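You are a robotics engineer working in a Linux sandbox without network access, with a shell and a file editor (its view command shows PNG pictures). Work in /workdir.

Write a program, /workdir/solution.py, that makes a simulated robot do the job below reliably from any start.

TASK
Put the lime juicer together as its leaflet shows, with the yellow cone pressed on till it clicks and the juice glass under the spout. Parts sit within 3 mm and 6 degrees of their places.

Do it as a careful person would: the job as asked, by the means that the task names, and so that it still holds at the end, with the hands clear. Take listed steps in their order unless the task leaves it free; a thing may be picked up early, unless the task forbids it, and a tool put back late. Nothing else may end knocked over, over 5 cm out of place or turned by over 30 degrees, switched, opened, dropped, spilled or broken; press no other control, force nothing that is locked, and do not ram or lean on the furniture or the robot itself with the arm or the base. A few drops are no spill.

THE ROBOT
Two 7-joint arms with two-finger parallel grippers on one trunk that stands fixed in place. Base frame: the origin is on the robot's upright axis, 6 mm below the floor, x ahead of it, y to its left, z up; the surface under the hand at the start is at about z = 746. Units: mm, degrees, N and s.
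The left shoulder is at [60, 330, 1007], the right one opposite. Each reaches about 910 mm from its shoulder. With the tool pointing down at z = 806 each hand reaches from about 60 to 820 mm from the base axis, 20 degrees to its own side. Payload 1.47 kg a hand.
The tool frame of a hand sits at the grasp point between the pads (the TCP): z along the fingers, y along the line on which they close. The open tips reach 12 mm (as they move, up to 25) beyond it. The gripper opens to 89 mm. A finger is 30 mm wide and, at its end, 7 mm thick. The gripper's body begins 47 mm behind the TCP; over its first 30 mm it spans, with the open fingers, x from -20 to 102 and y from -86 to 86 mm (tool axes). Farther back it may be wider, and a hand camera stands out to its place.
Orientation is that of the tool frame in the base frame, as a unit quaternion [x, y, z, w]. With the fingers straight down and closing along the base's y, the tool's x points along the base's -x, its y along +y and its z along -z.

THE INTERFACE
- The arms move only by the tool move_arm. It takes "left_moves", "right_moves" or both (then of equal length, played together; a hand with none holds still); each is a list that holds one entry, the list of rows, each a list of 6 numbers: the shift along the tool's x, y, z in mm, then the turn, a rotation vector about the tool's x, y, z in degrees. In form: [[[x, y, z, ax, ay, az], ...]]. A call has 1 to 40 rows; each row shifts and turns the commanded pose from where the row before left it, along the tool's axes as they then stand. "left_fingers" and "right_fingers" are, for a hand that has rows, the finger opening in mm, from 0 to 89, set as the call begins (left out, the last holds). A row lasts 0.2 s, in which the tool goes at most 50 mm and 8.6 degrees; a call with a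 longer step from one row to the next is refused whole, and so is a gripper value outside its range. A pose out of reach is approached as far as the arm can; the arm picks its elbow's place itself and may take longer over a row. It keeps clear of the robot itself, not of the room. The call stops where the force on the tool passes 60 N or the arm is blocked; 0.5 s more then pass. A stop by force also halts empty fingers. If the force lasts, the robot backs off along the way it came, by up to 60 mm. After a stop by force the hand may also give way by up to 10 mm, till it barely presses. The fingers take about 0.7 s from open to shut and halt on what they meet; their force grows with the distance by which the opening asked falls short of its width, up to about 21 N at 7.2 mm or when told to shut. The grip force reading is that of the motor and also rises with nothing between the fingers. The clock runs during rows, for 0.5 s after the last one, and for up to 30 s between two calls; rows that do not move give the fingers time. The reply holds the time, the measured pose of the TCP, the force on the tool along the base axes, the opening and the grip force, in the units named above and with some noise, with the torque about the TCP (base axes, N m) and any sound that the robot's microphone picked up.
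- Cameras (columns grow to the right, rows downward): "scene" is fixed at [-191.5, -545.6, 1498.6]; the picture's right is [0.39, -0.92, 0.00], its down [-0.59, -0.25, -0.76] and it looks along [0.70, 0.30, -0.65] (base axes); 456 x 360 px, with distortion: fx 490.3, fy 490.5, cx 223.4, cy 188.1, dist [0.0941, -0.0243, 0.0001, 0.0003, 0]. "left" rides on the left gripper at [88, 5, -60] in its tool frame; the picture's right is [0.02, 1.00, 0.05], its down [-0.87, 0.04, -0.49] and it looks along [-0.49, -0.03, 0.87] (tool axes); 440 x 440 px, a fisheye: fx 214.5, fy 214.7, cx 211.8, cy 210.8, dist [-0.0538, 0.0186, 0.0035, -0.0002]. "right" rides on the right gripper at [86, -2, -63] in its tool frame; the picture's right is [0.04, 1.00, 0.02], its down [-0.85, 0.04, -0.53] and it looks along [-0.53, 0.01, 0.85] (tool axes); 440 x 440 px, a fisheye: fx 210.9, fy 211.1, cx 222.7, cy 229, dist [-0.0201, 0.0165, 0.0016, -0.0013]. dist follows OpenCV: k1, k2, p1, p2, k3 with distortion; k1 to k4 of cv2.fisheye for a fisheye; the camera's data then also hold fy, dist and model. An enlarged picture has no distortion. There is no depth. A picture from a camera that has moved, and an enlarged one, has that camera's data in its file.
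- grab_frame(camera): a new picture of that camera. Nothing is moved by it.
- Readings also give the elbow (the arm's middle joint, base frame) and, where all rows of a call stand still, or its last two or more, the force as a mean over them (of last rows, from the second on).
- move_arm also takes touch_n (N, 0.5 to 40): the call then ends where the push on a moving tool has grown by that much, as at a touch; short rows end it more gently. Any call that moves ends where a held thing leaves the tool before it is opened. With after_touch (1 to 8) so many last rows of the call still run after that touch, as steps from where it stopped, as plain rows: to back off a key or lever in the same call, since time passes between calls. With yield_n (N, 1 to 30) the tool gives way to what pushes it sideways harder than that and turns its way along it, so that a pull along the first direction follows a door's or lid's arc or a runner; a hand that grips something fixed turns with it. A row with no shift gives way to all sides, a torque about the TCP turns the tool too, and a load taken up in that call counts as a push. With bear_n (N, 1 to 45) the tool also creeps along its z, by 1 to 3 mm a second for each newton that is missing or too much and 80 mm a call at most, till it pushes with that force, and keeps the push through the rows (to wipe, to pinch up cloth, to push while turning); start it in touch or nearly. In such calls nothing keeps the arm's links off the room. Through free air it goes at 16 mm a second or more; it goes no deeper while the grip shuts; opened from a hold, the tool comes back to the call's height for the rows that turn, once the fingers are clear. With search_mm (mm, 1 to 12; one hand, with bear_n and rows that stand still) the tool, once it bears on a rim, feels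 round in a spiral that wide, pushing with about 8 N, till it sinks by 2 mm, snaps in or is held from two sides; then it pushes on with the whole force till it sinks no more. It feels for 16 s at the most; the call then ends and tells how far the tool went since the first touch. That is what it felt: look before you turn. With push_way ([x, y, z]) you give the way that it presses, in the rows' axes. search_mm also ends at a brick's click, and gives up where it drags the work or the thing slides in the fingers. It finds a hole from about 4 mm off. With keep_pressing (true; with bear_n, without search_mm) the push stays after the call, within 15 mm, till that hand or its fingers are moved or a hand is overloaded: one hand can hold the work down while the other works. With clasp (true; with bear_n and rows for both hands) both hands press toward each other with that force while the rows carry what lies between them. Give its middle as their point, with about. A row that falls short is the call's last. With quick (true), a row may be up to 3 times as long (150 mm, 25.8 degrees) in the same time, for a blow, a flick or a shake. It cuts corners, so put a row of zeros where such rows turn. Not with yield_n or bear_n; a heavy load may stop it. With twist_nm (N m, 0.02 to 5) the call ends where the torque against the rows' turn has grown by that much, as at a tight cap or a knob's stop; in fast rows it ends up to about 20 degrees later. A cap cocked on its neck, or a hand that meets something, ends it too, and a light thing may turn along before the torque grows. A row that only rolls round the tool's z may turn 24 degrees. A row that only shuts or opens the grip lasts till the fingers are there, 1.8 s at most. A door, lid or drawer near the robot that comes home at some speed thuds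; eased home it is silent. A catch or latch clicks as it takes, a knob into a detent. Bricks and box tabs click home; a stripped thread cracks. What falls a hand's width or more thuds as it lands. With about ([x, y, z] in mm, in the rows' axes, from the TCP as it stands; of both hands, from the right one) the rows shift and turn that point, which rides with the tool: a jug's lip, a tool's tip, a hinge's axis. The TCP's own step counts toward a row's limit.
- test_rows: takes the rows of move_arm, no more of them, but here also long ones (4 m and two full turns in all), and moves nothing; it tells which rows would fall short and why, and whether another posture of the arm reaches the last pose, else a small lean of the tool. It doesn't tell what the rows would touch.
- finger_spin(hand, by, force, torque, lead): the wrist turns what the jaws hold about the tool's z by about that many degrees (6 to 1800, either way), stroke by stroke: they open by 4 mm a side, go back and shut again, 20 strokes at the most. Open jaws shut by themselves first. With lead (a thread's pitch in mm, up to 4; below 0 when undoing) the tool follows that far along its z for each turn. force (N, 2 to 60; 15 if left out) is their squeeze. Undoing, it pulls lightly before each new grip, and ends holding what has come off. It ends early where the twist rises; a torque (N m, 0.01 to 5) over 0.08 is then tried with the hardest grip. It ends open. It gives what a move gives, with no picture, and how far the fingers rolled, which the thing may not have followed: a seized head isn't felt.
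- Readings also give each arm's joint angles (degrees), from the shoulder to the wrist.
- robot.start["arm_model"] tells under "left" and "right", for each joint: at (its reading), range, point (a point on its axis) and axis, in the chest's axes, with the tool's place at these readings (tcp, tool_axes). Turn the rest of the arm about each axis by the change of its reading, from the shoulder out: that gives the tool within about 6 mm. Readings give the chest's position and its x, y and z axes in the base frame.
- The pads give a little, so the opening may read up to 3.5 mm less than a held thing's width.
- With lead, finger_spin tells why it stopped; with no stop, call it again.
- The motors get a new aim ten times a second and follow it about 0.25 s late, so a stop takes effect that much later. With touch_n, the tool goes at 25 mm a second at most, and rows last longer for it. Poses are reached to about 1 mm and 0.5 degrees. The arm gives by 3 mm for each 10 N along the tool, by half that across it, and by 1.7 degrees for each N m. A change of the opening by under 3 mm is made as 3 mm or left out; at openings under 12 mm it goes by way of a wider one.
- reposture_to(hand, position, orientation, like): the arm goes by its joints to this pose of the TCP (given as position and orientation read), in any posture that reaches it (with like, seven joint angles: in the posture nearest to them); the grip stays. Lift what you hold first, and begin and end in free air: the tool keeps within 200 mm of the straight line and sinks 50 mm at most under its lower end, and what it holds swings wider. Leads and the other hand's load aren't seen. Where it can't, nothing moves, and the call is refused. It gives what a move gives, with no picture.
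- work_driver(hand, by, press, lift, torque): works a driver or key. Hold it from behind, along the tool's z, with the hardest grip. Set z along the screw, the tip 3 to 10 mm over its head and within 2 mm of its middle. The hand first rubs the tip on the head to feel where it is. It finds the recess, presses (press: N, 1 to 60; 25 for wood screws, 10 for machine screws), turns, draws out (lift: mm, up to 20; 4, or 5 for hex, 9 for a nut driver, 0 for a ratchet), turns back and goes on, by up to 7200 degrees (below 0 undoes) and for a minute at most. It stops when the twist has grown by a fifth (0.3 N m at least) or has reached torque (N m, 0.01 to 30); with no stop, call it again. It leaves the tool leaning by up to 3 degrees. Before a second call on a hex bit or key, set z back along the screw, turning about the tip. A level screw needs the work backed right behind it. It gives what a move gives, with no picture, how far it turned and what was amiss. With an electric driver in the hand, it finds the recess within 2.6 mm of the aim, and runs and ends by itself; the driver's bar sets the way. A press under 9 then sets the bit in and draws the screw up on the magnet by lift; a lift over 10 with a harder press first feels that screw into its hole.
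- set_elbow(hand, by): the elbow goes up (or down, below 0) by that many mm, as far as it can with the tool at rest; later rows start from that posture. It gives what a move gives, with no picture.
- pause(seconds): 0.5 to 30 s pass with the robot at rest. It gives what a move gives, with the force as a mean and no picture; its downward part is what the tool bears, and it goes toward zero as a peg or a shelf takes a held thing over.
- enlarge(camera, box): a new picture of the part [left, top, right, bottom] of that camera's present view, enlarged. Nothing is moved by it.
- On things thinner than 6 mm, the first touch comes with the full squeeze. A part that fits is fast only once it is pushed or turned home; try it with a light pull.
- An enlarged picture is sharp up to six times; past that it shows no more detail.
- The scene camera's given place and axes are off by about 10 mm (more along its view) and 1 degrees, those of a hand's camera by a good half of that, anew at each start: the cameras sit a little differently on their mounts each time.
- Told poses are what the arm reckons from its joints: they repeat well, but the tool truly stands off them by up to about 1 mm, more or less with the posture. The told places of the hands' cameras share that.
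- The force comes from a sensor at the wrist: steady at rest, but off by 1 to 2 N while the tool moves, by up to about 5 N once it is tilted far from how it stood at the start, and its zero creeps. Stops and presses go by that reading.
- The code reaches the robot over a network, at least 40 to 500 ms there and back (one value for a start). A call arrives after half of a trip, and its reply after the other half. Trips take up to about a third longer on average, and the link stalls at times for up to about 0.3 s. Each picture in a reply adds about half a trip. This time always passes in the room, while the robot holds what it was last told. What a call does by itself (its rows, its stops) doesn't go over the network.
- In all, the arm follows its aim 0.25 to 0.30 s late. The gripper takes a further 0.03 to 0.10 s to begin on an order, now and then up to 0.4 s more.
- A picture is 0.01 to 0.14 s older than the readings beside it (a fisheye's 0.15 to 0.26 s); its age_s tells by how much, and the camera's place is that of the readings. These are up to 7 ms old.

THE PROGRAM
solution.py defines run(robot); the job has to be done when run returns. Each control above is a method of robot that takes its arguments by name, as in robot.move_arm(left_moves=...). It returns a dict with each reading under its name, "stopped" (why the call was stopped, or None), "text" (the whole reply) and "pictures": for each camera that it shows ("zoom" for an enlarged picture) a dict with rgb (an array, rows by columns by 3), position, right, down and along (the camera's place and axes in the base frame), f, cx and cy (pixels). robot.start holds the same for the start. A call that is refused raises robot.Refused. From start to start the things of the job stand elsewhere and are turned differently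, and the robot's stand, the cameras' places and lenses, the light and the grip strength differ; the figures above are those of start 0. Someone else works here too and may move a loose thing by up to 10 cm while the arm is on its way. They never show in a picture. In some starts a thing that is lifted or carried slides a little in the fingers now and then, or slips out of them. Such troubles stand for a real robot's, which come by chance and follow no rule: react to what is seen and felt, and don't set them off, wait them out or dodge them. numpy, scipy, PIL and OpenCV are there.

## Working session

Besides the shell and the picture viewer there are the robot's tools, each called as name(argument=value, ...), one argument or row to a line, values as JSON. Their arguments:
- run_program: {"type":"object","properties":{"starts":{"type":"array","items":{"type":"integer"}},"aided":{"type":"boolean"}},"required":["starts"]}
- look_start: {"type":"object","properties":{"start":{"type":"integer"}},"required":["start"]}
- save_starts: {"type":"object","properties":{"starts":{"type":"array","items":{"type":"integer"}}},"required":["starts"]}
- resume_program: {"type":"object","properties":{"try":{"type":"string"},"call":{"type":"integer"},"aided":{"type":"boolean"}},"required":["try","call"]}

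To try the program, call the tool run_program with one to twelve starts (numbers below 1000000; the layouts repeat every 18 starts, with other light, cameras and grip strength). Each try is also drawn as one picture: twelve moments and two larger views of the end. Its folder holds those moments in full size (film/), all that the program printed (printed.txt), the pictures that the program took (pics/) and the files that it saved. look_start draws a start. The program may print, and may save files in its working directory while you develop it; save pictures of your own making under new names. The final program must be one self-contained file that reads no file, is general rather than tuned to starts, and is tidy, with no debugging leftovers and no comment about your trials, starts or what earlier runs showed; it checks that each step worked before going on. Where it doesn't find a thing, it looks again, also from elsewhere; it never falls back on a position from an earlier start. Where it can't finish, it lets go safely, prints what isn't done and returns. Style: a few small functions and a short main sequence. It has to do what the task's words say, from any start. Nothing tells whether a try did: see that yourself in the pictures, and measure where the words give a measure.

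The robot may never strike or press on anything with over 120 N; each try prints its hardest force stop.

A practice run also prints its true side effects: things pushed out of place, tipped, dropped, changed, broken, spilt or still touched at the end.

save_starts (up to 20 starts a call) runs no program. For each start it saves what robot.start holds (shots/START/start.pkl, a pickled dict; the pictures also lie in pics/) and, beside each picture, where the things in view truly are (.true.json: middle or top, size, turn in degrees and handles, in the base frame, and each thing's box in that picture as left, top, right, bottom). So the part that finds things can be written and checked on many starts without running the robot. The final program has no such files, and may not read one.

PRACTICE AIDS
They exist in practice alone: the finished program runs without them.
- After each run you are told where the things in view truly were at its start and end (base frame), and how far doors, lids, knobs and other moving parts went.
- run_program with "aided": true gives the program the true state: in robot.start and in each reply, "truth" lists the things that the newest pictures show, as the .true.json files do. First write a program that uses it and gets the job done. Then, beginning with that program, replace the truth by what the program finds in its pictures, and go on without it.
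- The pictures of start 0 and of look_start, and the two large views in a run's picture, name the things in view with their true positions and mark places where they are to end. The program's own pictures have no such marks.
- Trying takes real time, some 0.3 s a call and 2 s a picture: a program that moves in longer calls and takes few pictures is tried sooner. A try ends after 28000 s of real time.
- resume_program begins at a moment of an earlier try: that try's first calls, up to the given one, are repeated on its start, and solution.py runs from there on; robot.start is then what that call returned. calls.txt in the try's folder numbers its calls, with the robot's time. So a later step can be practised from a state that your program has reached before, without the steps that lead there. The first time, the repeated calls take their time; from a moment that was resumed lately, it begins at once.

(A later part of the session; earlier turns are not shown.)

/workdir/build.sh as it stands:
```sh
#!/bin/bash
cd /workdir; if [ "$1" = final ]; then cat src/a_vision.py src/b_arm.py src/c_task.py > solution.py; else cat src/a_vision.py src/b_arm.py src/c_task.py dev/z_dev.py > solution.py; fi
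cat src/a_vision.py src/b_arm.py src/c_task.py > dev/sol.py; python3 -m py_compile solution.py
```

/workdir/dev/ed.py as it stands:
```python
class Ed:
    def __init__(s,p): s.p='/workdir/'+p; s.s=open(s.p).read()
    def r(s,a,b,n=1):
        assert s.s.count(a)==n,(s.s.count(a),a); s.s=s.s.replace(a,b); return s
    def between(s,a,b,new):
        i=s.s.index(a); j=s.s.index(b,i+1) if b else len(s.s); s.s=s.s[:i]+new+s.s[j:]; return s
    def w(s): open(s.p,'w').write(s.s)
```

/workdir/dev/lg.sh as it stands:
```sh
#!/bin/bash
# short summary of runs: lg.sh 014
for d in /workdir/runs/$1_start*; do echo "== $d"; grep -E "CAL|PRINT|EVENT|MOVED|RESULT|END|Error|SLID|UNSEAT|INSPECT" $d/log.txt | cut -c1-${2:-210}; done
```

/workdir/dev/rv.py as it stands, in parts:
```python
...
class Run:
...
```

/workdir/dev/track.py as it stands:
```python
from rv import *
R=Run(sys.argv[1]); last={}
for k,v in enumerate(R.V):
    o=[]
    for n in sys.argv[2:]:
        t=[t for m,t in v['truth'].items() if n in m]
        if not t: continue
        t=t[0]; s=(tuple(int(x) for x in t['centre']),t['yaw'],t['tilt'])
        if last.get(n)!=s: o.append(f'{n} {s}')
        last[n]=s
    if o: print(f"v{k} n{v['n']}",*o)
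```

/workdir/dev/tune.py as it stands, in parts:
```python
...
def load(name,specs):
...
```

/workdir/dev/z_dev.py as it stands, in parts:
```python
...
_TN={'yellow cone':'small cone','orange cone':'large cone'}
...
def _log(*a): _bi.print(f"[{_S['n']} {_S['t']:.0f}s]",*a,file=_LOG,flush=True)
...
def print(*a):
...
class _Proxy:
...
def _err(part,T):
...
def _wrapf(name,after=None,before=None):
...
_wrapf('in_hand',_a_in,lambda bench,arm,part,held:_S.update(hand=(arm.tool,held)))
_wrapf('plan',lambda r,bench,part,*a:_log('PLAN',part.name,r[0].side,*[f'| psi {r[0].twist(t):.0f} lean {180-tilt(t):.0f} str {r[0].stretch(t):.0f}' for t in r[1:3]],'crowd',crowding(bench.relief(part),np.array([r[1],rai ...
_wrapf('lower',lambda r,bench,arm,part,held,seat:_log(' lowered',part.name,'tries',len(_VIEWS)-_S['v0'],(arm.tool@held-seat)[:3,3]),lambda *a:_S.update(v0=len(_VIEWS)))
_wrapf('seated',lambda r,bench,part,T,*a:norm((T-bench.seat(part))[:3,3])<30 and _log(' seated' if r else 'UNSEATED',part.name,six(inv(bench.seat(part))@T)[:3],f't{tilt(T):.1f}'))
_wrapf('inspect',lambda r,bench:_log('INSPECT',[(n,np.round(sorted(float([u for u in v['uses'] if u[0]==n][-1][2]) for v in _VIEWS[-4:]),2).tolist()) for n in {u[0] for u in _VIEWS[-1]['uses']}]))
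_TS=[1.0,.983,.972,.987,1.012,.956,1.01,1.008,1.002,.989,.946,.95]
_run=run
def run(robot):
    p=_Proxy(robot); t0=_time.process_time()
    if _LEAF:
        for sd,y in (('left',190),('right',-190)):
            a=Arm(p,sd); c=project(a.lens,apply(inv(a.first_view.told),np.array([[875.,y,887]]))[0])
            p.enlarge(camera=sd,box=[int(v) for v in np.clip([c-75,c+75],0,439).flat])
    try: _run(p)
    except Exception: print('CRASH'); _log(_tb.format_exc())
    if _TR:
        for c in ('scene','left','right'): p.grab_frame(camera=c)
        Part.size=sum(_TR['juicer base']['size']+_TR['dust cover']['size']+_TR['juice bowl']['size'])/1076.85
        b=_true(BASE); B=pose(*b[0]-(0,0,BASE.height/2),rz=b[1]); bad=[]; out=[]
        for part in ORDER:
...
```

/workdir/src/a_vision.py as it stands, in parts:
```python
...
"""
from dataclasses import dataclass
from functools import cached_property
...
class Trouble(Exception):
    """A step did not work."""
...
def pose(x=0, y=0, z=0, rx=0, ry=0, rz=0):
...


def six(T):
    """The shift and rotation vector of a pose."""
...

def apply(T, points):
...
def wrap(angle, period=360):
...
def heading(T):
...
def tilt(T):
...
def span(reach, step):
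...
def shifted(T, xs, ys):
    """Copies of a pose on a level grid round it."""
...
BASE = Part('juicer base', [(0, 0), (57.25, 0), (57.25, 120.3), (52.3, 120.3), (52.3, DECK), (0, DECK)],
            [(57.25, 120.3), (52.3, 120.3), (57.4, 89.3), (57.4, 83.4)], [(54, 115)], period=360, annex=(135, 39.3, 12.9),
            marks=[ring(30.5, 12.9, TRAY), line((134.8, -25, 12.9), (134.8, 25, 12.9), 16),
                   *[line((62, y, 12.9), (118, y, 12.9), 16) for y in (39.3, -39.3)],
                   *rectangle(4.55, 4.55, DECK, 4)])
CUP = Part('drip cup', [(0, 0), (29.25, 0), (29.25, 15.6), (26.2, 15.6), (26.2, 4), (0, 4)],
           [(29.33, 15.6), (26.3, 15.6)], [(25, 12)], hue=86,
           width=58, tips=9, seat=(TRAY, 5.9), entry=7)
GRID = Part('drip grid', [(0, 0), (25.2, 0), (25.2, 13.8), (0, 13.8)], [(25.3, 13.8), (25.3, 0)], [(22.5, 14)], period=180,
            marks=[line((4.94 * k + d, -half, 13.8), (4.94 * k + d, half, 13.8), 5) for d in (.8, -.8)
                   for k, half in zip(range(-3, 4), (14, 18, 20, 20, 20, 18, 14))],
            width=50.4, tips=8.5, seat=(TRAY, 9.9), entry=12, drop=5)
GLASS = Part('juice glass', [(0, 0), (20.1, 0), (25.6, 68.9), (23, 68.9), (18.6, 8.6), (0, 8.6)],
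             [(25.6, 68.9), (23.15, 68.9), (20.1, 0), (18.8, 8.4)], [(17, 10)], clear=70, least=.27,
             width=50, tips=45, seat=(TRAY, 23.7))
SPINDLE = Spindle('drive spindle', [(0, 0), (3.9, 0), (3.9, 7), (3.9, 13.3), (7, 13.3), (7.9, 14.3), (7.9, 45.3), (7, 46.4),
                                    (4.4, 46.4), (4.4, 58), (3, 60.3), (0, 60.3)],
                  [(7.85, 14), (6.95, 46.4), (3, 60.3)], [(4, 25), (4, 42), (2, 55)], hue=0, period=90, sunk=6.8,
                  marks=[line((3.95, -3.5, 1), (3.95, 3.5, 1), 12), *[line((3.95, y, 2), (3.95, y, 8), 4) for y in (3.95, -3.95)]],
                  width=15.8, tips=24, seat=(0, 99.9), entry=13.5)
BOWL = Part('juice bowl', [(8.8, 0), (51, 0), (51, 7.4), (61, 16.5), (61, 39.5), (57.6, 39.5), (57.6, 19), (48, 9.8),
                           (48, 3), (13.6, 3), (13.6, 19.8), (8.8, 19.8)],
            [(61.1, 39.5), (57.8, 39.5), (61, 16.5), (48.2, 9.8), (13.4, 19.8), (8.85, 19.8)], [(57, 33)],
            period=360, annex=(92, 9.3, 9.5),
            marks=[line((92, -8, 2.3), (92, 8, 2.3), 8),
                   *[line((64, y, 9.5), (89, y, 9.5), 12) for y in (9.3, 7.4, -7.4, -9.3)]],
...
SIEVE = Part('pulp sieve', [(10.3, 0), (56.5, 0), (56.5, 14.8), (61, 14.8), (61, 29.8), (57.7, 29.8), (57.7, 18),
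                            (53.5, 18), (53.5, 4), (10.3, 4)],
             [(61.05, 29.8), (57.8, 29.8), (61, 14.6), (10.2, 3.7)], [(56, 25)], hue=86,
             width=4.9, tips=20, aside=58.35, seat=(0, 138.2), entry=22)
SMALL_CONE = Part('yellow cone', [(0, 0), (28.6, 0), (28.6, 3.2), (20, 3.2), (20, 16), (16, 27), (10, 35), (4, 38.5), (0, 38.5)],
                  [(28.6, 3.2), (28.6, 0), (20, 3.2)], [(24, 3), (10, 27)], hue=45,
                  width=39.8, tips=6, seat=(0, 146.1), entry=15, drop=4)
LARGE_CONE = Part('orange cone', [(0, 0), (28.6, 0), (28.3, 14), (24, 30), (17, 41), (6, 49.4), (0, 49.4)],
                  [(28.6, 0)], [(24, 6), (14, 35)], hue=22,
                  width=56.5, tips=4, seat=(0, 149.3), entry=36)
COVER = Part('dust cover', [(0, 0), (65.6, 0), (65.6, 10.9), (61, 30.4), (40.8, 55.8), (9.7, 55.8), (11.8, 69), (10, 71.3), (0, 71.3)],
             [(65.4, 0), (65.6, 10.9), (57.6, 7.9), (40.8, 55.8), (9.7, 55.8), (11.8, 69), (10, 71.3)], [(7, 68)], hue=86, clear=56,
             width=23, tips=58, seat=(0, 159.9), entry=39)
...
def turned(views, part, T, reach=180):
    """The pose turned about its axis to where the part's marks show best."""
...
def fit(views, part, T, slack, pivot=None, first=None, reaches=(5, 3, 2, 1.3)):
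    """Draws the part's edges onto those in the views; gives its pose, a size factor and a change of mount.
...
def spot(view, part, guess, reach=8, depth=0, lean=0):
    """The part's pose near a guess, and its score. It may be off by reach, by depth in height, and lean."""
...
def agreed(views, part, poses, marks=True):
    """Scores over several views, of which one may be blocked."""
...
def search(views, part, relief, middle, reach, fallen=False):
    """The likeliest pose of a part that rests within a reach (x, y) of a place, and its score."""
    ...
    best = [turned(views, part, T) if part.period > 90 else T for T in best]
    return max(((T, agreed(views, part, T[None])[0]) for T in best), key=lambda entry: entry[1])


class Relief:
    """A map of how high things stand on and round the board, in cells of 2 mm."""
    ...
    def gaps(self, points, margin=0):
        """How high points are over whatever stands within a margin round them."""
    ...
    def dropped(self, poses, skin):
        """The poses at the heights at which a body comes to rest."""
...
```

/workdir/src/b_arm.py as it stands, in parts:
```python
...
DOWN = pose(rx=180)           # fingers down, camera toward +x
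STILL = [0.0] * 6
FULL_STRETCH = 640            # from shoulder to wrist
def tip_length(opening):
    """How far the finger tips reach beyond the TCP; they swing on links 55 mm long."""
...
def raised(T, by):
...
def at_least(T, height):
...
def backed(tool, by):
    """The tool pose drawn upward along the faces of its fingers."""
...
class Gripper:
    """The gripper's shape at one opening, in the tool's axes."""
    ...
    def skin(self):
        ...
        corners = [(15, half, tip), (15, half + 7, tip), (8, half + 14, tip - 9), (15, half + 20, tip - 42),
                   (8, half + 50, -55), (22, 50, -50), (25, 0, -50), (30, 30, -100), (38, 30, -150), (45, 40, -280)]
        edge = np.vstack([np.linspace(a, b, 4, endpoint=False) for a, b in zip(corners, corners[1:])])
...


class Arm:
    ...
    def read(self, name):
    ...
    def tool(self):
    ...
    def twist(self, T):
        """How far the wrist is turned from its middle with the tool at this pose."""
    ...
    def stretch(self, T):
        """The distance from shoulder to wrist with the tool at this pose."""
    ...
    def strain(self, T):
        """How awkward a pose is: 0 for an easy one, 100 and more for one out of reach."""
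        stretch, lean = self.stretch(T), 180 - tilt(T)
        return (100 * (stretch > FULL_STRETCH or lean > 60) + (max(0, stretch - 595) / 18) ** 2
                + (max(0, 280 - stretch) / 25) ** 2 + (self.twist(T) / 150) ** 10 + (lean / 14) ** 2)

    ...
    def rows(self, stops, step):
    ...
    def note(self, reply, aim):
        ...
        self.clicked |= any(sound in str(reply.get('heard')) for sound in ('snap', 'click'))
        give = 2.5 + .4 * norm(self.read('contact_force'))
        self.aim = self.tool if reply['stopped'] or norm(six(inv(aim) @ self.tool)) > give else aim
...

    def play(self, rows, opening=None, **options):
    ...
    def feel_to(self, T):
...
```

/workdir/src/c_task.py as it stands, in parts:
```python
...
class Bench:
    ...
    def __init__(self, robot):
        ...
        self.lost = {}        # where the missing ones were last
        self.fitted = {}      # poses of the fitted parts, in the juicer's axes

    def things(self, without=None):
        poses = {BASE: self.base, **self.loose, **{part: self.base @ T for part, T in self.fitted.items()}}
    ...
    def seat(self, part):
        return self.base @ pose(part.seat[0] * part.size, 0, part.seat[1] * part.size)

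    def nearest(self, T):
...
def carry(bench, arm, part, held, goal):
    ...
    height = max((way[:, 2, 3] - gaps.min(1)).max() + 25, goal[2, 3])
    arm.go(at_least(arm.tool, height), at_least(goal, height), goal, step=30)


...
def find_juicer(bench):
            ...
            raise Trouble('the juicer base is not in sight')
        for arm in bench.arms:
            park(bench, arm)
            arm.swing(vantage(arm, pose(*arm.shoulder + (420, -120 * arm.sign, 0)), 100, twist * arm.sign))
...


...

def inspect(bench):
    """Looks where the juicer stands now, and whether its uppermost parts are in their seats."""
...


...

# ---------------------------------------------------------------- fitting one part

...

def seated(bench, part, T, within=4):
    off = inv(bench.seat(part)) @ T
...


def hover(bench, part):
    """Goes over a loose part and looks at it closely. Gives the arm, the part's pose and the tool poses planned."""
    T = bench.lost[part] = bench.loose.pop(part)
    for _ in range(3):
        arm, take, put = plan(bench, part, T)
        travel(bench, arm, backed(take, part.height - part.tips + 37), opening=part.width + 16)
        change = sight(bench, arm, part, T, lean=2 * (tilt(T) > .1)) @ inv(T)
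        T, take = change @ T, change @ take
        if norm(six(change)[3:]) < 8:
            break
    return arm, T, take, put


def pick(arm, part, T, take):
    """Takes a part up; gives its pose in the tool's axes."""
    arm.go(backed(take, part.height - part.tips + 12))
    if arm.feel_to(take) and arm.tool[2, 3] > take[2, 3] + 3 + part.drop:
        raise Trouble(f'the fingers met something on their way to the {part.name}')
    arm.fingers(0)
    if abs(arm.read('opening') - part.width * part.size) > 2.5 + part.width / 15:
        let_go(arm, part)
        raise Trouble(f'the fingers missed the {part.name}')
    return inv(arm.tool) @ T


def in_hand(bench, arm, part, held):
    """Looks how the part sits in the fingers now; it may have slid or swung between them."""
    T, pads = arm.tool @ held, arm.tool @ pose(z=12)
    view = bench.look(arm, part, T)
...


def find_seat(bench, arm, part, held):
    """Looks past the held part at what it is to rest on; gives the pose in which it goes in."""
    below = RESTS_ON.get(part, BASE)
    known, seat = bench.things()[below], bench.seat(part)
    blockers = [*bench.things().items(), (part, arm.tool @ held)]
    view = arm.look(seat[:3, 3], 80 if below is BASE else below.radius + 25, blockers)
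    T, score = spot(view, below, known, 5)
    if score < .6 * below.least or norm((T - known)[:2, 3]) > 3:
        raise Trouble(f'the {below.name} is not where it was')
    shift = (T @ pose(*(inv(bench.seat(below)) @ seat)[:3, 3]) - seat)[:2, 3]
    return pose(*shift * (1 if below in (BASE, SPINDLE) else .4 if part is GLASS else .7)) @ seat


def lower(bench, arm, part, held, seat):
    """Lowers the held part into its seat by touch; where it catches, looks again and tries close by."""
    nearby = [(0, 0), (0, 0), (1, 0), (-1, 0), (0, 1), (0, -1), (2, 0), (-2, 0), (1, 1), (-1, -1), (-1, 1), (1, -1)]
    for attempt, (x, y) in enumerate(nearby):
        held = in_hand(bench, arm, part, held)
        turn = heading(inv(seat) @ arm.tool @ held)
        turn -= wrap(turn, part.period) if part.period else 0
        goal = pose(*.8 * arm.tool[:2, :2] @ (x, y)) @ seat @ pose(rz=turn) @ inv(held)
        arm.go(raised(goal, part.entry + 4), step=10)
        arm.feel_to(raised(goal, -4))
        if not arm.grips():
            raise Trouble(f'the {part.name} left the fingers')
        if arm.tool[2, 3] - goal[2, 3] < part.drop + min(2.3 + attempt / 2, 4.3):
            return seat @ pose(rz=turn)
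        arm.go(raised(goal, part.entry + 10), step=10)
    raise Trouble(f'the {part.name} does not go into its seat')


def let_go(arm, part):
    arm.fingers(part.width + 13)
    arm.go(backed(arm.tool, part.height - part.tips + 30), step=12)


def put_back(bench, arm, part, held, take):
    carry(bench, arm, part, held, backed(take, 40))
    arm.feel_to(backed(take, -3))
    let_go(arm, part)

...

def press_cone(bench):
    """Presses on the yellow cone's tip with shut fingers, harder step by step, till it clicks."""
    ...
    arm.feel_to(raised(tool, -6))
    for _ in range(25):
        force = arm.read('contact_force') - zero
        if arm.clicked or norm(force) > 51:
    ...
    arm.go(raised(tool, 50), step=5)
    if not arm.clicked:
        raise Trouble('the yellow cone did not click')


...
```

View /tmp/o.png

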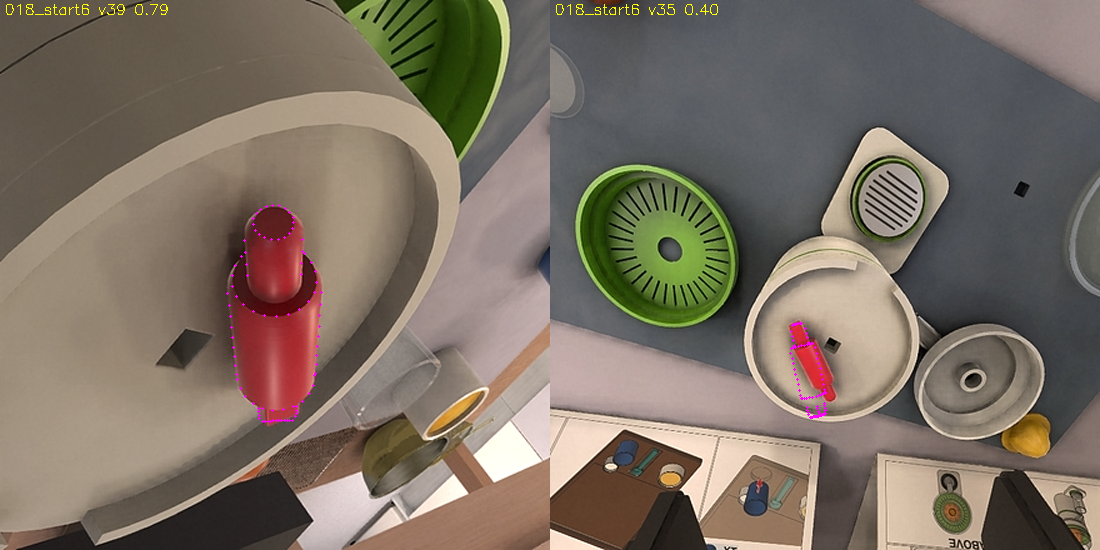

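```bash
cd /workdir && rm -rf src_v2 && cp -r src src_v2
cd dev && python3 - <<'E'
from ed import Ed
e=Ed('src/b_arm.py')
e.r("(25, 0, -50), (30, 30, -100), (38, 30, -150), (45, 40, -280)]","(25, 0, -50), (25, 45, -77), (47, 25, -77), (47, 35, -170), (47, 40, -280)]")
e.r("100 and more for one out of reach","1000 and more for one out of reach")
e.r("return (100 * (stretch > FULL_STRETCH or lean > 60)","return (1000 * (stretch > FULL_STRETCH or lean > 65)")
e.r("give = 2.5 + .4 * norm(","give = 2.5 + norm(")
e.w()

e=Ed('src/c_task.py')
e.r("""        self.fitted = {}      # poses of the fitted parts, in the juicer's axes
""","""        self.fitted = {}      # poses of the fitted parts, in the juicer's axes
        self.bad_grips = []   # tool poses at which the fingers failed
""")
e.r("""        return self.base @ pose(part.seat[0] * part.size, 0, part.seat[1] * part.size)
""","""        \"\"\"Where a part belongs; this follows the part below where that sits a little off its middle.\"\"\"
        below = RESTS_ON.get(part)
        off = self.fitted[below][:2, 3] - (below.seat[0] * part.size, 0) if below in self.fitted else np.zeros(2)
        off = off * (.4 if part is GLASS else .8)
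        return self.base @ pose(part.seat[0] * part.size + off[0], off[1], part.seat[1] * part.size)

    def seated(self, part, T, within=4):
        off = inv(self.seat(part)) @ T
        turn = wrap(heading(off), part.period) if part.period > 90 else 0
        return norm(off[:2, 3]) < within and abs(off[2, 3]) < 3.5 and tilt(off) < 2 + 60 / part.radius and abs(turn) < 5

    def free_place(self, arm):
        \"\"\"A place on the board with room round it, at a handy distance from the arm.\"\"\"
        places = self.board @ shifted(pose(), span(100, 20), span(260, 20))
        things = [*self.things().items(), (BOWL, self.seat(CUP))]
        room = np.min([norm((places - T)[:, :2, 3], axis=1) - part.radius for part, T in things], 0)
        return places[np.argmax(np.minimum(room, 120) - abs(norm(places[:, :2, 3] - arm.shoulder[:2], axis=1) - 490) / 4)]
""")
e.between("def inspect(","# ---------------------------------------------------------------- fitting one part",'''def standing_near(bench, views, part, T, reach):
    """The pose of a part that stands at the height of T and within a reach of it, and its score."""
    return search(views, part, Relief(raised(pose(*T[:3, 3]), part.sunk), {}), T, (reach, reach))


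def inspect(bench):
    """Looks where the juicer stands now, and whether its uppermost parts are in their seats."""
    views = look_round(bench, bench.base @ pose(30, 0, 70))
    top = next((part for part in (COVER, SIEVE, BOWL) if part in bench.fitted), BASE)
    known = bench.things()[top]
    T, score = standing_near(bench, views, top, known, 130)
    if score > .8 * top.least and norm((T - known)[:2, 3]) > 2:
        base = turned(views, BASE, pose(*(T - known)[:2, 3]) @ bench.base)
        bench.base = fit(views, BASE, base, (.3, .3, 0, 0, 0, 2))[0]
    for stack in STACKS:
        for part in [part for part in stack if part in bench.fitted or part in bench.lost][-1:]:
            T, score = standing_near(bench, views, part, bench.seat(part), 0)
            T = fit(views, part, T, (1.5, 1.5, 1.5, 1, 1))[0]
            seen = score > (.6 if part in bench.fitted else .9) * part.least
            if seen and bench.seated(part, T, 2.7 if part is GLASS else 4):
                bench.fitted.setdefault(part, inv(bench.base) @ T)
            elif part in bench.fitted:
                bench.lost[part] = bench.base @ bench.fitted.pop(part)
                if score > part.least:
                    bench.loose[part] = T


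# ---------------------------------------------------------------- choosing a grip

FACINGS = np.arange(0, 360, 10)
TURNS = np.array([pose(rz=facing) for facing in FACINGS])
Move = namedtuple('Move', 'cost arm take put to_seat')


def grip_pose(part, lean, side=1):
    """The tool's pose in the axes of the gripped part; with a lean of over 90 degrees it comes from the part's foot."""
    sine, cosine = abs(np.sin(np.radians(lean))), abs(np.cos(np.radians(lean)))
    height = part.tips * part.size + 11 * sine if abs(lean) <= 90 else part.height - 6 - 11 * sine
    past_axis = 11 * min(1, abs(lean) / 45) ** 2
    if abs(lean) > 35:        # the tips must stay off the table under a lying part
        past_axis = min(past_axis, part.width / 2 - 2 - 15 * cosine)
    return (pose(past_axis * np.sign(lean), side * part.aside * part.size, height) @ DOWN
            @ pose(ry=lean) @ pose(z=-tip_length(part.width * part.size)))


def clear_of(part, T, tool, by):
    """The pose of a gripping tool, lifted till its fingers are that far over the part."""
    return backed(tool, part.height - part.tips + part.width / 2 * np.sin(np.radians(tilt(T))) + by)


def lookout(part, tool):
    """From where a hand that holds the part sees past it to its seat."""
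    return at_least(tool @ pose(-18, 0, -85), tool[2, 3] + part.entry + 30)


def crowding(relief, tools, opening):
    """How close the gripper comes to other things at each of these poses; 0 if it is well clear."""
    skin = Gripper(opening).skin()
    points, back = apply(tools, skin), tip_length(opening) - skin[:, 2]
    return sum(cost * (relief.gaps(points, margin) < np.minimum(margin, back / 4 - 1)).any(1)
               for margin, cost in ((0, 80), (2, 10), (4, 3), (8, 1), (12, .5)))


def moves(bench, relief, arm, part, T, place=None, lying=False):
    """For each lean of the fingers, the arm's easiest way to take a part from T to its seat or to a place on the board."""
    def strain(*tools):
        return max(map(arm.strain, tools))

    def known(tool):
        return (30 * sum(norm(six(inv(bad) @ tool)) < 15 for bad in bench.bad_grips)
                - .2 * (norm(six(inv(arm.tool) @ tool)[3:]) < 10))

    to_seat = place is None
    goal = bench.seat(part) if to_seat else raised(place, part.radius * lying)
    misfit = 5000 * (np.subtract.outer(FACINGS, FACINGS) % (part.period * to_seat or 10) > 0)
    if part is BOWL:          # the camera should see its spout
        misfit = misfit + np.minimum((wrap(FACINGS) / 40) ** 2, 4)
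    leans = [lean for lean in (0, 7, 14, 21, 30, 45, 60, 90, 135) if lean <= 30 + tilt(T) * (part.radius < 50)]
    for lean, side in product({*leans, *np.negative(leans)}, (1, -1)[:1 + (part.aside > 0)]):
        rests = goal @ TURNS @ pose(ry=90 * np.sign(lean) * lying) @ pose(z=-part.height / 2 * lying)
        takes, puts = T @ TURNS @ grip_pose(part, lean, side), rests @ grip_pose(part, lean, side)
        take_cost = crowding(relief, takes, part.width + 16) + [strain(tool, raised(tool, 70)) + known(tool) for tool in takes]
        put_cost = crowding(relief, raised(puts, part.drop + 1), part.width + 13) + [strain(tool, lookout(part, tool)) for tool in puts]
        if lying:             # it should be easy to set upright from there
            put_cost += [strain(rest @ grip_pose(part, 45 * np.sign(lean))) for rest in rests]
        if part is SPINDLE and to_seat and lean > 20:
            put_cost += 20    # the camera would not see its square foot
        turn = np.subtract.outer([arm.twist(tool) for tool in takes], [arm.twist(tool) for tool in puts])
        cost = np.add.outer(take_cost, put_cost) + misfit + abs(turn) / 120 + 12 * (not to_seat) + 33 * lying
        i, j = np.unravel_index(cost.argmin(), cost.shape)
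        yield Move(cost[i, j], arm, takes[i], puts[j], to_seat)


def plan(bench, part, T):
    """The easiest move of a part to its seat; if it lies too awkwardly for that, to a free place first."""
    relief = bench.relief(without=part)
    options = [move for arm in bench.workers for move in moves(bench, relief, arm, part, T)]
    if min(move.cost for move in options) > 12:
        for arm, lying in product(bench.workers, [False] * (part is not SPINDLE) + [True] * int(tilt(T) > 50)):
            options += moves(bench, relief, arm, part, T, bench.free_place(arm), lying)
    best = min(options, key=lambda move: move.cost)
    if best.cost > 1000:
        raise Trouble(f'no hand can take the {part.name} as it lies')
    return best


''')
e.between("def seated(bench","def in_hand(",'''def hover(bench, part):
    """Goes over a loose part and looks at it closely; gives its pose and the move planned for it."""
    T = bench.lost[part] = bench.loose.pop(part)
    for _ in range(3):
        move = plan(bench, part, T)
        travel(bench, move.arm, clear_of(part, T, move.take, 37), opening=part.width + 16)
        change = sight(bench, move.arm, part, T, lean=2 * (tilt(T) > .1)) @ inv(T)
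        T, move = change @ T, move._replace(take=change @ move.take)
        if norm(six(change)[3:]) < 8:
            break
    return T, move


def pick(bench, arm, part, T, take):
    """Takes hold of a part; gives its pose in the tool's axes."""
    bench.bad_grips.append(take)
    arm.go(clear_of(part, T, take, 12))
    if arm.feel_to(take) and arm.tool[2, 3] > take[2, 3] + 3 + part.drop:
        raise Trouble(f'the fingers met something on their way to the {part.name}')
    arm.fingers(0)
    if abs(arm.read('opening') - part.width * part.size) > 2.5 + part.width / 15:
        let_go(arm, part, T)
        raise Trouble(f'the fingers missed the {part.name}')
    bench.bad_grips.clear()
    return inv(arm.tool) @ T


''')
e.between("def find_seat(","def press_cone(",'''def find_seat(bench, arm, part, held):
    """Looks past the held part at what it is to rest on; gives the pose in which it goes in."""
    below = RESTS_ON.get(part, BASE)
    known, seat = bench.things()[below], bench.seat(part)
    blockers = [*bench.things().items(), (part, arm.tool @ held)]
    view = arm.look(seat[:3, 3], 80 if below is BASE else below.radius + 25, blockers)
    T, score = spot(view, below, known, 5)
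    if score < .6 * below.least or norm((T - known)[:2, 3]) > 3:
        raise Trouble(f'the {below.name} is not where it was')
    if below is BASE:
        return pose(*(T @ inv(known) @ seat - seat)[:2, 3]) @ seat
    bench.fitted[below] = inv(bench.base) @ T
    return bench.seat(part)


def bring(bench, arm, part, held, put):
    """Brings a held part over its seat, and gives that. A glass on the grid is only shifted: the spout may be over it."""
    if part is GLASS and norm((arm.tool @ held - bench.seat(part))[:3, 3]) < 25:
        return bench.seat(part)
    if part is GLASS and BOWL in bench.fitted:
        put = pose(*45 * bench.base[:2, 0]) @ put
    carry(bench, arm, part, held, lookout(part, put))
    seat = find_seat(bench, arm, part, held)
    arm.go(raised(put, part.entry + 20), step=20)
    return seat


def lower(bench, arm, part, held, seat):
    """Lowers the held part into its seat by touch; where it catches, looks again and tries close by."""
    nearby = [(0, 0), (0, 0), (1, 0), (-1, 0), (0, 1), (0, -1), (2, 0), (-2, 0), (1, 1), (-1, -1), (-1, 1), (1, -1)]
    for attempt, (x, y) in enumerate(nearby):
        held = in_hand(bench, arm, part, held)
        now = heading(inv(seat) @ arm.tool @ held)
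        turn = min(np.arange(0, 360, part.period) if part.period else [now],
                   key=lambda a: abs(wrap(a - now)) / 10 + arm.strain(seat @ pose(rz=a) @ inv(held)))
        goal = pose(*.8 * arm.tool[:2, :2] @ (x, y)) @ seat @ pose(rz=turn) @ inv(held)
        arm.go(at_least(arm.aim, goal[2, 3] + part.entry + 4), raised(goal, part.entry + 4), step=10)
        if not (arm.feel_to(raised(goal, -8)) and arm.grips()):
            raise Trouble(f'the {part.name} did not meet its seat')
        if arm.tool[2, 3] - goal[2, 3] < part.drop + min(2.3 + attempt / 2, 4.3):
            return seat @ pose(rz=turn)
        arm.go(raised(goal, part.entry + 10), step=10)
    raise Trouble(f'the {part.name} does not go into its seat')


def set_down(bench, arm, part, held, put):
    """Sets a held part on the board; gives its pose."""
    carry(bench, arm, part, held, raised(put, 25))
    arm.feel_to(raised(put, -10))
    return put @ held


def let_go(arm, part, T):
    arm.fingers(part.width + 13)
    arm.go(clear_of(part, T, arm.tool, 30), step=12)


def move_part(bench, part):
    """Makes the move planned for a part, unless it turns out to be in its seat; gives the pose in which it then shows."""
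    T, (_, arm, take, put, to_seat) = hover(bench, part)
    if bench.seated(part, T, 2):
        return T
    held = pick(bench, arm, part, T, take)
    try:
        if to_seat:
            T = lower(bench, arm, part, held, bring(bench, arm, part, held, put))
        else:
            T = set_down(bench, arm, part, held, put)
    except Trouble:
        bench.lost[part] = arm.tool @ held
        if arm.grips():
            bench.loose[part] = set_down(bench, arm, part, held, take)
            let_go(arm, part, bench.lost.pop(part))
        raise
    bench.lost[part] = T
    let_go(arm, part, T)
    return sight(bench, arm, part, T, lean=2 * (not to_seat or part not in (SPINDLE, SMALL_CONE, LARGE_CONE)))


def fit_part(bench, part):
    """Puts a part in its seat, and sets it right if it then doesn't sit well; only the glass has no rim to guide it."""
    if part not in bench.loose:
        find_again(bench, part)
    for within in (2, 2, 2.5, 3):
        T = move_part(bench, part)
        if bench.seated(part, T, within if part is GLASS else 4) or part is SMALL_CONE and bench.clicked():
            bench.fitted[part] = inv(bench.base) @ T
            return
        bench.loose[part] = T
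    del bench.loose[part]
    raise Trouble(f'the {part.name} sits off its place')


''')
e.r("""    arm.go(at_least(arm.tool, height), at_least(goal, height), goal, step=30)
""","""    gently = [backed(arm.aim, by) for by in (3, 8, 15, 25)]
    arm.go(*gently, at_least(gently[-1], height), at_least(goal, height), goal, step=30)
""")
e.between("    for _ in range(25):\n        force","    if not arm.clicked:",'''    touching, poses = arm.tool, [raised(tool, 50)]
    for _ in range(30):
        force = arm.read('contact_force') - zero
        if arm.clicked or norm(force) > 50:
            break
        poses.append(arm.aim)
        aside = .15 * force[:2] + .7 * (touching - arm.tool)[:2, 3]
        arm.play(arm.rows([pose(*aside, -2) @ arm.aim], 9) + [STILL] * 2)
    arm.go(*poses[::-1], step=9)
''')
e.between("def run(robot):","    for arm in bench.arms:\n        try:",'''def run(robot):
    bench, setbacks = Bench(robot), Counter()
    while max(setbacks.values(), default=0) < 6:
        try:
            (inspect if bench.workers else get_ready)(bench)
            if not undone(bench):
                break
            assemble(bench)
        except (Trouble, robot.Refused) as trouble:
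            print(f'Setback: {trouble}.')
        setbacks[len(undone(bench))] += 1
''')
e.w()
Ed('src/a_vision.py').r("from dataclasses","from collections import Counter, namedtuple\nfrom dataclasses").r("""    return max(((T, agreed(views, part, T[None])[0]) for T in best),""","""    return max(((T, agreed(views, part, T[None])[0] - .08 * (tilt(T) > 140)) for T in best),""").w()

e=Ed('dev/z_dev.py')
e.between("_wrapf('plan'","_wrapf('lower'","""def _dump(bench): return dict(base=bench.base,board=bench.board,loose={p.name:T for p,T in bench.loose.items()},fitted={p.name:T for p,T in bench.fitted.items()},workers=[a.side for a in bench.workers])
def _b_plan(bench,part,T): _S.update(part=_TN.get(part.name,part.name)); _VIEWS[-1].setdefault('plans',[]).append((part.name,T,_dump(bench)))
_wrapf('plan',lambda r,bench,part,T:_log('PLAN' if r.to_seat else 'PLAN RELAY',part.name,r.arm.side,f'cost {r.cost:.1f}',*[f'| psi {r.arm.twist(t):.0f} lean {180-tilt(t):.0f} str {r.arm.stretch(t):.0f}' for t in r[2:4]],'crowd',crowding(bench.relief(part),np.array([r.take,raised(r.put,part.drop+1)]),part.width+16)),_b_plan)
_wrapf('hunt',lambda r,bench,views,part,*a:_log('HUNT',part.name,f'v{views[0].k} {r[1]:.2f}',_err(part,r[0])),lambda bench,views,part,*a:_VIEWS[views[0].k].update(hunt=(part.name,a,_dump(bench))))
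""")
e.between("_wrapf('seated'","_wrapf('inspect'","""_sd=Bench.seated
def _seated(bench,part,T,*a):
    r=_sd(bench,part,T,*a)
    if norm((T-bench.seat(part))[:3,3])<30: _log(' seated' if r else 'UNSEATED',part.name,six(inv(bench.seat(part))@T)[:3],f't{tilt(T):.1f}')
    return r
Bench.seated=_seated
""")
e.between("_wrapf('inspect'","_TS=","""_wrapf('standing_near',lambda r,bench,views,part,T,reach:reach or _log('INSPECT',part.name,f'v{views[0].k} {r[1]:.2f}',_err(part,r[0])))
""")
e.w()
E
../build.sh; cat > t_plan.py <<'E'
from rv import *
import types,time
np.set_printoptions(precision=1,suppress=True,linewidth=220)
def mk(st):
    b=Bench(types.SimpleNamespace(start=pickle.load(open(f'../shots/{st}/start.pkl','rb')))); b.workers=b.arms; return b
def show(b,part,T):
    t=time.time(); r=plan(b,part,T); held=inv(r.take)@T
    print(part.name,'tilt %.0f'%tilt(T),'->','seat' if r.to_seat else 'relay %.0f at %s'%(tilt(r.put@held),(r.put@held)[:3,3]),r.arm.side,f'cost {r.cost:.1f}',*[f'| psi {r.arm.twist(t):.0f} lean {180-tilt(t):.0f} str {r.arm.stretch(t):.0f}' for t in r[2:4]],crowding(b.relief(part),np.array([r.take,raised(r.put,part.drop+1)]),part.width+16),'%.0fs'%(time.time()-t))
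    return r,held
if __name__=='__main__':
    R=Run('18_6'); v=R.view(39); T=R.V[39]['uses'][-1][1]
    b=mk(6); b.base=pose(603.9,14.1,751.5,rz=162.4); b.board=pose(556,33,751.5,rz=-7.4)
    b.loose={COVER:pose(486,257,751.5),SIEVE:pose(589,-125,751.5),BOWL:pose(650,168,751.5,rz=-119),LARGE_CONE:pose(422,-169,751.5)}
    rest=lambda p,T:b.relief().dropped(T[None],p.skin(2))[0]
    for part,T in [(SPINDLE,T),(CUP,rest(CUP,pose(450,-70,rx=180))),(GRID,rest(GRID,pose(450,-70,rx=180))),(GLASS,rest(GLASS,pose(450,-70,ry=85.5))),(SMALL_CONE,rest(SMALL_CONE,pose(450,-70,ry=118)))]:
        for _ in range(4):
            r,held=show(b,part,T)
            if r.to_seat: break
            T=r.put@held
E
OMP_NUM_THREADS=1 python3 t_plan.py
```

```text
drive spindle tilt 90 -> relay 90 at [414.8 -84.2 759.1] left cost 60.1 | psi 65 lean 0 str 585 | psi 69 lean 0 str 481 [4.5 0. ] 1s
drive spindle tilt 90 -> seat left cost 24.1 | psi -112 lean 30 str 546 | psi -136 lean 60 str 413 [0.5 0. ] 1s
drip cup tilt 180 -> relay 90 at [467.1 -80.2 779.5] right cost 76.2 | psi 106 lean 45 str 379 | psi 113 lean 45 str 506 [0. 0.] 1s
drip cup tilt 90 -> seat right cost 21.9 | psi 107 lean 45 str 374 | psi -37 lean 45 str 397 [0. 0.] 1s
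drip grid tilt 180 -> relay 90 at [465.7 -80.6 775.6] right cost 76.1 | psi 106 lean 45 str 379 | psi 103 lean 45 str 477 [0. 0.] 1s
drip grid tilt 90 -> seat right cost 24.9 | psi 92 lean 31 str 358 | psi -27 lean 60 str 367 [0.  0.5] 1s
juice glass tilt 86 -> seat right cost 26.7 | psi -24 lean 27 str 531 | psi -37 lean 60 str 372 [4.5 0. ] 1s
yellow cone tilt 118 -> relay 90 at [442.8 -76.5 778.9] right cost 60.9 | psi -32 lean 28 str 519 | psi -30 lean 0 str 399 [1.5 0. ] 1s
yellow cone tilt 90 -> seat right cost 23.5 | psi -29 lean 30 str 527 | psi -30 lean 60 str 405 [0.5 0. ] 1s
```

```bash
cd /workdir/dev && python3 - <<'E'
from ed import Ed
Ed('src/c_task.py').r("""    carry(bench, arm, part, held, raised(put, 25))
""","""    if norm((arm.tool - put)[:3, 3]) > 30 or norm(six(inv(arm.tool) @ put)[3:]) > 5:
        carry(bench, arm, part, held, raised(put, 25))
""").w()
e=Ed('dev/z_dev.py')
e.r("_MAXSET=3\n","_MAXSET=4; _DROP=0; _SHIFT=0; _ONLY=''\n")
e.r("""            r=getattr(s._r,k)(**kw); _S['n']+=1;""","""            sd='left' if 'left_moves' in kw else 'right'; fake=False
            if k=='move_arm' and _S.get('drop') is not None:
                rows=kw[sd+'_moves'][0]; j=_S['drop']; _S['drop']-=len(rows)
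                if j<len(rows):
                    _S['drop']=None; _S['set']=0; fake=True
                    if j: s._r.move_arm(**{**kw,sd+'_moves':[rows[:j]]}); _S['n']+=1
                    s._r.move_arm(**{sd+'_moves':[[[x/3 for x in rows[j]],STILL]],sd+'_fingers':_S['w']+7}); _S['n']+=1
                    kw={sd+'_moves':[[STILL]*2],sd+'_fingers':0}
            r=getattr(s._r,k)(**kw); _S['n']+=1
            if fake: r['stopped']='injected drop'; _log('EVENT DROP',_S['part'],r[sd+'_position'],'o',r[sd+'_opening'])
           """)
e.r("_TS=[","""def _a_pick(r,bench,arm,part,T,take):
    if part.name not in _S['picked'] and _S['rng'].random()<_DROP and (not _ONLY or set(part.name.split())&set(_ONLY.split())): _S.update(drop=int(_S['rng'].integers(3,28)),w=part.width)
    _S['picked'].add(part.name)
_wrapf('pick',_a_pick)
_wrapf('let_go',None,lambda *a:_S.update(drop=None))
def _b_fit(bench,part):
    if part in bench.loose and part.name not in _S['shifted'] and _S['rng'].random()<_SHIFT:
        d=_S['rng'].uniform(-60,60,2); bench.loose[part]=pose(*d)@bench.loose[part]; _S['set']=0; _log('EVENT SHIFT',part.name,d)
    _S['shifted'].add(part.name)
_wrapf('fit_part',None,_b_fit)
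_TS=[""")
e.r("    p=_Proxy(robot);","    _S.update(picked=set(),shifted=set(),rng=np.random.default_rng(int(robot.start['pictures']['left']['rgb'].sum())))\n    p=_Proxy(robot);")
e.w()
E
sed -i 's/INSPECT"/RELAY|HUNT"/' lg.sh; sed -i 's/"CAL|/"/' lg.sh; ../build.sh
```

```text
(no output)
```

run_program(
  starts=[8,13,15],
  aided=true,
)

```text
start 8: the program ran to its end; ended at 791 s after 382 calls; force stops 0; side effects: none; picture: runs/019_start8/film.png
truly, at the start (base frame, mm): juicer base middle [620.0, -36.0, 798.0], turned -65.0 degrees; drip cup middle [534.0, -173.0, 747.0], turned -102.0 degrees; drip grid middle [778.0, -250.0, 746.0], turned 14.0 degrees; juice glass middle [649.0, -250.0, 773.0], turned -131.0 degrees; drive spindle middle [508.0, 70.0, 762.0], turned -178.0 degrees; juice bowl middle [666.0, 124.0, 759.0], turned -110.0 degrees; pulp sieve middle [718.0, -167.0, 754.0], turned -102.0 degrees; large cone middle [533.0, -253.0, 764.0], turned 157.0 degrees; dust cover middle [499.0, 172.0, 774.0], turned 151.0 degrees; small cone middle [651.0, 249.0, 758.0], turned 159.0 degrees; draining board middle [614.0, -17.0, 735.0], turned -79.0 degrees; pudding sample middle [546.0, -463.0, 751.0], turned -81.0 degrees; water beaker middle [650.0, -388.0, 762.0], turned -123.0 degrees; napkin middle [596.0, 471.0, 749.0], its own corners [[591.0, 539.0, 731.0], [509.0, 434.0, 734.0], [596.0, 343.0, 731.0], [673.0, 560.0, 732.0]], 29% lying open
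truly, at the end (base frame, mm): juicer base middle [620.0, -36.0, 798.0], turned -65.0 degrees; drip cup middle [569.0, -60.0, 753.0], turned -120.0 degrees; drip grid middle [570.0, -60.0, 756.0], turned 117.0 degrees; juice glass middle [571.0, -60.0, 796.0], turned -108.0 degrees; juice bowl middle [640.0, -27.0, 869.0], turned -62.0 degrees; pulp sieve middle [653.0, -21.0, 888.0], turned -109.0 degrees; large cone middle [654.0, -20.0, 909.0], turned 161.0 degrees; dust cover middle [653.0, -21.0, 930.0], turned 126.0 degrees; small cone middle [654.0, -19.0, 901.0], turned 113.0 degrees; pudding sample middle [546.0, -463.0, 751.0], turned -81.0 degrees; napkin middle [596.0, 471.0, 749.0], its own corners [[591.0, 539.0, 731.0], [509.0, 434.0, 734.0], [596.0, 343.0, 731.0], [673.0, 560.0, 732.0]], 29% lying open; lid middle [49.0, -611.0, 999.0], turned -64.0 degrees; water beaker middle [650.0, -388.0, 762.0], turned -123.0 degrees; sugar jar middle [49.0, -611.0, 947.0], turned -64.0 degrees
Setback: stopped in row 4 (right hand): the held thing left the tool; the commanded pose is now the measured o
Setback: stopped in row 9 (right hand): the held thing left the tool; the commanded pose is now the measured o
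Setback: the orange cone is not where it should be.
The juicer is together.

start 13: the program ran to its end; ended at 698 s after 283 calls; force stops 0; side effects: none; picture: runs/019_start13/film.png
truly, at the start (base frame, mm): juicer base middle [549.0, -143.0, 805.0], turned -90.0 degrees; drip cup middle [416.0, -214.0, 753.0], turned -84.0 degrees; drip grid middle [585.0, -445.0, 752.0], turned 118.0 degrees; juice glass middle [480.0, -372.0, 780.0], turned -175.0 degrees; drive spindle middle [464.0, -16.0, 768.0], turned 83.0 degrees; juice bowl middle [637.0, 7.0, 765.0], turned 129.0 degrees; pulp sieve middle [597.0, -294.0, 760.0], turned 73.0 degrees; large cone middle [382.0, -304.0, 770.0], turned -53.0 degrees; dust cover middle [486.0, 83.0, 781.0], turned 105.0 degrees; small cone middle [668.0, 121.0, 765.0], turned 134.0 degrees; cream pot middle [449.0, -486.0, 755.0], turned -103.0 degrees; water beaker middle [384.0, -561.0, 768.0], turned -108.0 degrees; pudding sample middle [281.0, -552.0, 757.0], turned -121.0 degrees; tasting spoon middle [518.0, -603.0, 742.0], turned -149.0 degrees; draining board middle [530.0, -137.0, 741.0], turned -101.0 degrees; tasting tray leaflet middle [778.0, -398.0, 865.0], turned -103.0 degrees
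truly, at the end (base frame, mm): juicer base middle [549.0, -143.0, 805.0], turned -90.0 degrees; drip cup middle [494.0, -144.0, 759.0], turned -83.0 degrees; drip grid middle [494.0, -144.0, 762.0], turned 90.0 degrees; juice glass middle [492.0, -144.0, 803.0], turned -144.0 degrees; drive spindle middle [587.0, -144.0, 874.0], turned 90.0 degrees; juice bowl middle [636.0, 9.0, 765.0], turned 133.0 degrees; pulp sieve middle [597.0, -294.0, 760.0], turned 73.0 degrees; large cone middle [382.0, -304.0, 770.0], turned -53.0 degrees; dust cover middle [486.0, 83.0, 781.0], turned 105.0 degrees; small cone middle [668.0, 121.0, 765.0], turned 134.0 degrees; draining board middle [530.0, -137.0, 741.0], turned -101.0 degrees; juicer leaflet middle [886.0, 35.0, 865.0], turned -102.0 degrees; napkin middle [636.0, 321.0, 755.0], its own corners [[654.0, 388.0, 736.0], [542.0, 315.0, 739.0], [595.0, 201.0, 736.0], [738.0, 381.0, 738.0]], 29% lying open; tasting tray leaflet middle [778.0, -398.0, 865.0], turned -103.0 degrees
Setback: the drip grid no longer sits in the fingers as it was taken.
Setback: the drip grid is not where it should be.
Setback: the juice bowl does not go into its seat.
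Setback: the juice bowl does not go into its seat.
CRASH

start 15: the program ran to its end; ended at 584 s after 296 calls; force stops 0; side effects: none; picture: runs/019_start15/film.png
truly, at the start (base frame, mm): juicer base middle [527.0, -156.0, 800.0], turned -104.0 degrees; drip cup middle [413.0, -281.0, 750.0], turned 142.0 degrees; drip grid middle [600.0, -449.0, 750.0], turned -38.0 degrees; juice glass middle [496.0, -390.0, 776.0], turned -180.0 degrees; drive spindle middle [467.0, -55.0, 765.0], turned 81.0 degrees; juice bowl middle [600.0, -43.0, 762.0], turned 66.0 degrees; pulp sieve middle [595.0, -336.0, 757.0], turned 51.0 degrees; large cone middle [384.0, -354.0, 766.0], turned -87.0 degrees; dust cover middle [504.0, 70.0, 777.0], turned -50.0 degrees; small cone middle [659.0, 50.0, 761.0], turned 173.0 degrees; water beaker middle [366.0, -510.0, 763.0], turned -64.0 degrees; cream pot middle [429.0, -557.0, 751.0], turned -103.0 degrees; tasting spoon middle [543.0, -556.0, 740.0], turned -151.0 degrees; pudding sample middle [305.0, -561.0, 753.0], turned -142.0 degrees; tasting tray leaflet middle [775.0, -428.0, 875.0], turned -103.0 degrees; draining board middle [534.0, -170.0, 738.0], turned -99.0 degrees
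truly, at the end (base frame, mm): juicer base middle [527.0, -156.0, 800.0], turned -104.0 degrees; drip cup middle [475.0, -142.0, 756.0], turned 167.0 degrees; drip grid middle [475.0, -141.0, 759.0], turned 77.0 degrees; juice glass middle [475.0, -142.0, 798.0], turned -145.0 degrees; juice bowl middle [548.0, -162.0, 869.0], turned -105.0 degrees; pulp sieve middle [563.0, -165.0, 888.0], turned 48.0 degrees; large cone middle [564.0, -164.0, 907.0], turned -23.0 degrees; dust cover middle [563.0, -165.0, 928.0], turned -75.0 degrees; small cone middle [563.0, -165.0, 899.0], turned 169.0 degrees; water beaker middle [366.0, -510.0, 763.0], turned -64.0 degrees; cream pot middle [429.0, -557.0, 751.0], turned -103.0 degrees; pudding sample middle [305.0, -561.0, 753.0], turned -142.0 degrees; tasting spoon middle [543.0, -556.0, 740.0], turned -151.0 degrees; napkin middle [635.0, 291.0, 753.0], its own corners [[653.0, 357.0, 734.0], [541.0, 285.0, 737.0], [593.0, 170.0, 734.0], [737.0, 350.0, 736.0]], 29% lying open
The juicer is together.
```

```bash
cd /workdir; dev/lg.sh 019 170
```

```text
== /workdir/runs/019_start13
[77 201s] PRINT Setback: the drip grid no longer sits in the fingers as it was taken.
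[102 254s] PRINT Setback: the drip grid is not where it should be.
[162 387s] SLID juice bowl v48 slid/firm/used [0.47, 0.38, 0.48] change [-1.   0.   0.4  1.   2.9 -0.4] [ 587.4 -143.3  915.5] h-179.7 t3.1 ERR [-0.6  0.1 -1. ] yaw -48.7
[209 514s] PRINT Setback: the juice bowl does not go into its seat.
[280 696s] PRINT Setback: the juice bowl does not go into its seat.
[280 696s] PRINT CRASH
    if _S['set']>=_MAXSET: _S['set']=-99; raise RuntimeError('dev stop')
RuntimeError: dev stop
[283 696s] RESULT BAD 5 cup 2.1 grid 2.1/0 spindle 1.1/0 glass 1.0 bowl 184.3/-137 sieve 204.0 cone 311.3 cone 299.8 cover 293.7
[283 696s] END cpu 59 views 77 low elbow 1161.0
== /workdir/runs/019_start15
[182 360s] TRUTH MOVED pulp sieve [561.0, -165.0, 888.0] [564.0, -165.0, 891.0] yaw 41.0 48.0 tilt 4
[184 363s] EVENT ['heard: snap']
[227 446s] UNSEATED juice glass [5.2 2.1 0.2] t0.6
[230 458s] UNSEATED juice glass [3.8 2.1 0.2] t0.2
[249 486s] UNSEATED juice glass [ 3.8  0.5 -0.6] t2.3
[262 513s] UNSEATED juice glass [ 4.2 -0.2 -1.2] t2.4
[275 539s] UNSEATED juice glass [ 4.4  1.1 -1. ] t2.9
[288 565s] UNSEATED juice glass [ 3.9  0.9 -0.8] t2.3
[293 583s] PRINT The juicer is together.
[296 583s] RESULT OK cup 1.2 grid 2.0/1 spindle 0.3/-1 glass 1.2 bowl 1.0/-1 sieve 0.4 cone 0.6 cone 1.7 cover 0.3
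[296 583s] END cpu 59 views 83 low elbow 1130.9
== /workdir/runs/019_start8
[56 140s] EVENT ['stopped in row 4 (right hand): the held thing left the tool; the commanded pose is now the measured one']
[56 140s] PRINT Setback: stopped in row 4 (right hand): the held thing left the tool; the commanded pose is now the measured one.
[73 176s] EVENT ['stopped in row 9 (right hand): the held thing left the tool; the commanded pose is now the measured one']
[73 176s] PRINT Setback: stopped in row 9 (right hand): the held thing left the tool; the commanded pose is now the measured one.
[101 255s] HUNT drip grid v32 0.88 [ 784.1 -246.8  740.3] h-75.0 t0.0 ERR [ 0.1 -0.8  1. ] yaw 0.0 truetilt 0
[220 469s] EVENT ['heard: snap']
[225 479s] PRINT Setback: the orange cone is not where it should be.
[235 494s] UNSEATED juice glass [3.  1.1 0.5] t1.3
[239 506s] UNSEATED juice glass [1.9 1.8 0.5] t1.7
[269 571s] HUNT orange cone v73 0.92 [ 583.4 -180.9  740.3] h0.0 t0.0 ERR [ 0.4 -0.9  0.3] yaw 0.0 truetilt 0
[315 662s] UNSEATED juice glass [4.  0.  1.7] t3.3
[319 675s] UNSEATED juice glass [5.1 0.  1.7] t2.6
[342 712s] UNSEATED juice glass [-3.1 -0.7  1.7] t0.9
[360 748s] UNSEATED juice glass [-2.6 -1.1  2.1] t1.2
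[379 790s] PRINT The juicer is together.
[382 790s] RESULT OK cup 0.5 grid 0.8/2 spindle 1.1/2 glass 1.7 bowl 1.0/3 sieve 1.7 cone 1.3 cone 0.4 cover 1.7
[382 790s] END cpu 98 views 106 low elbow 1114.9
```

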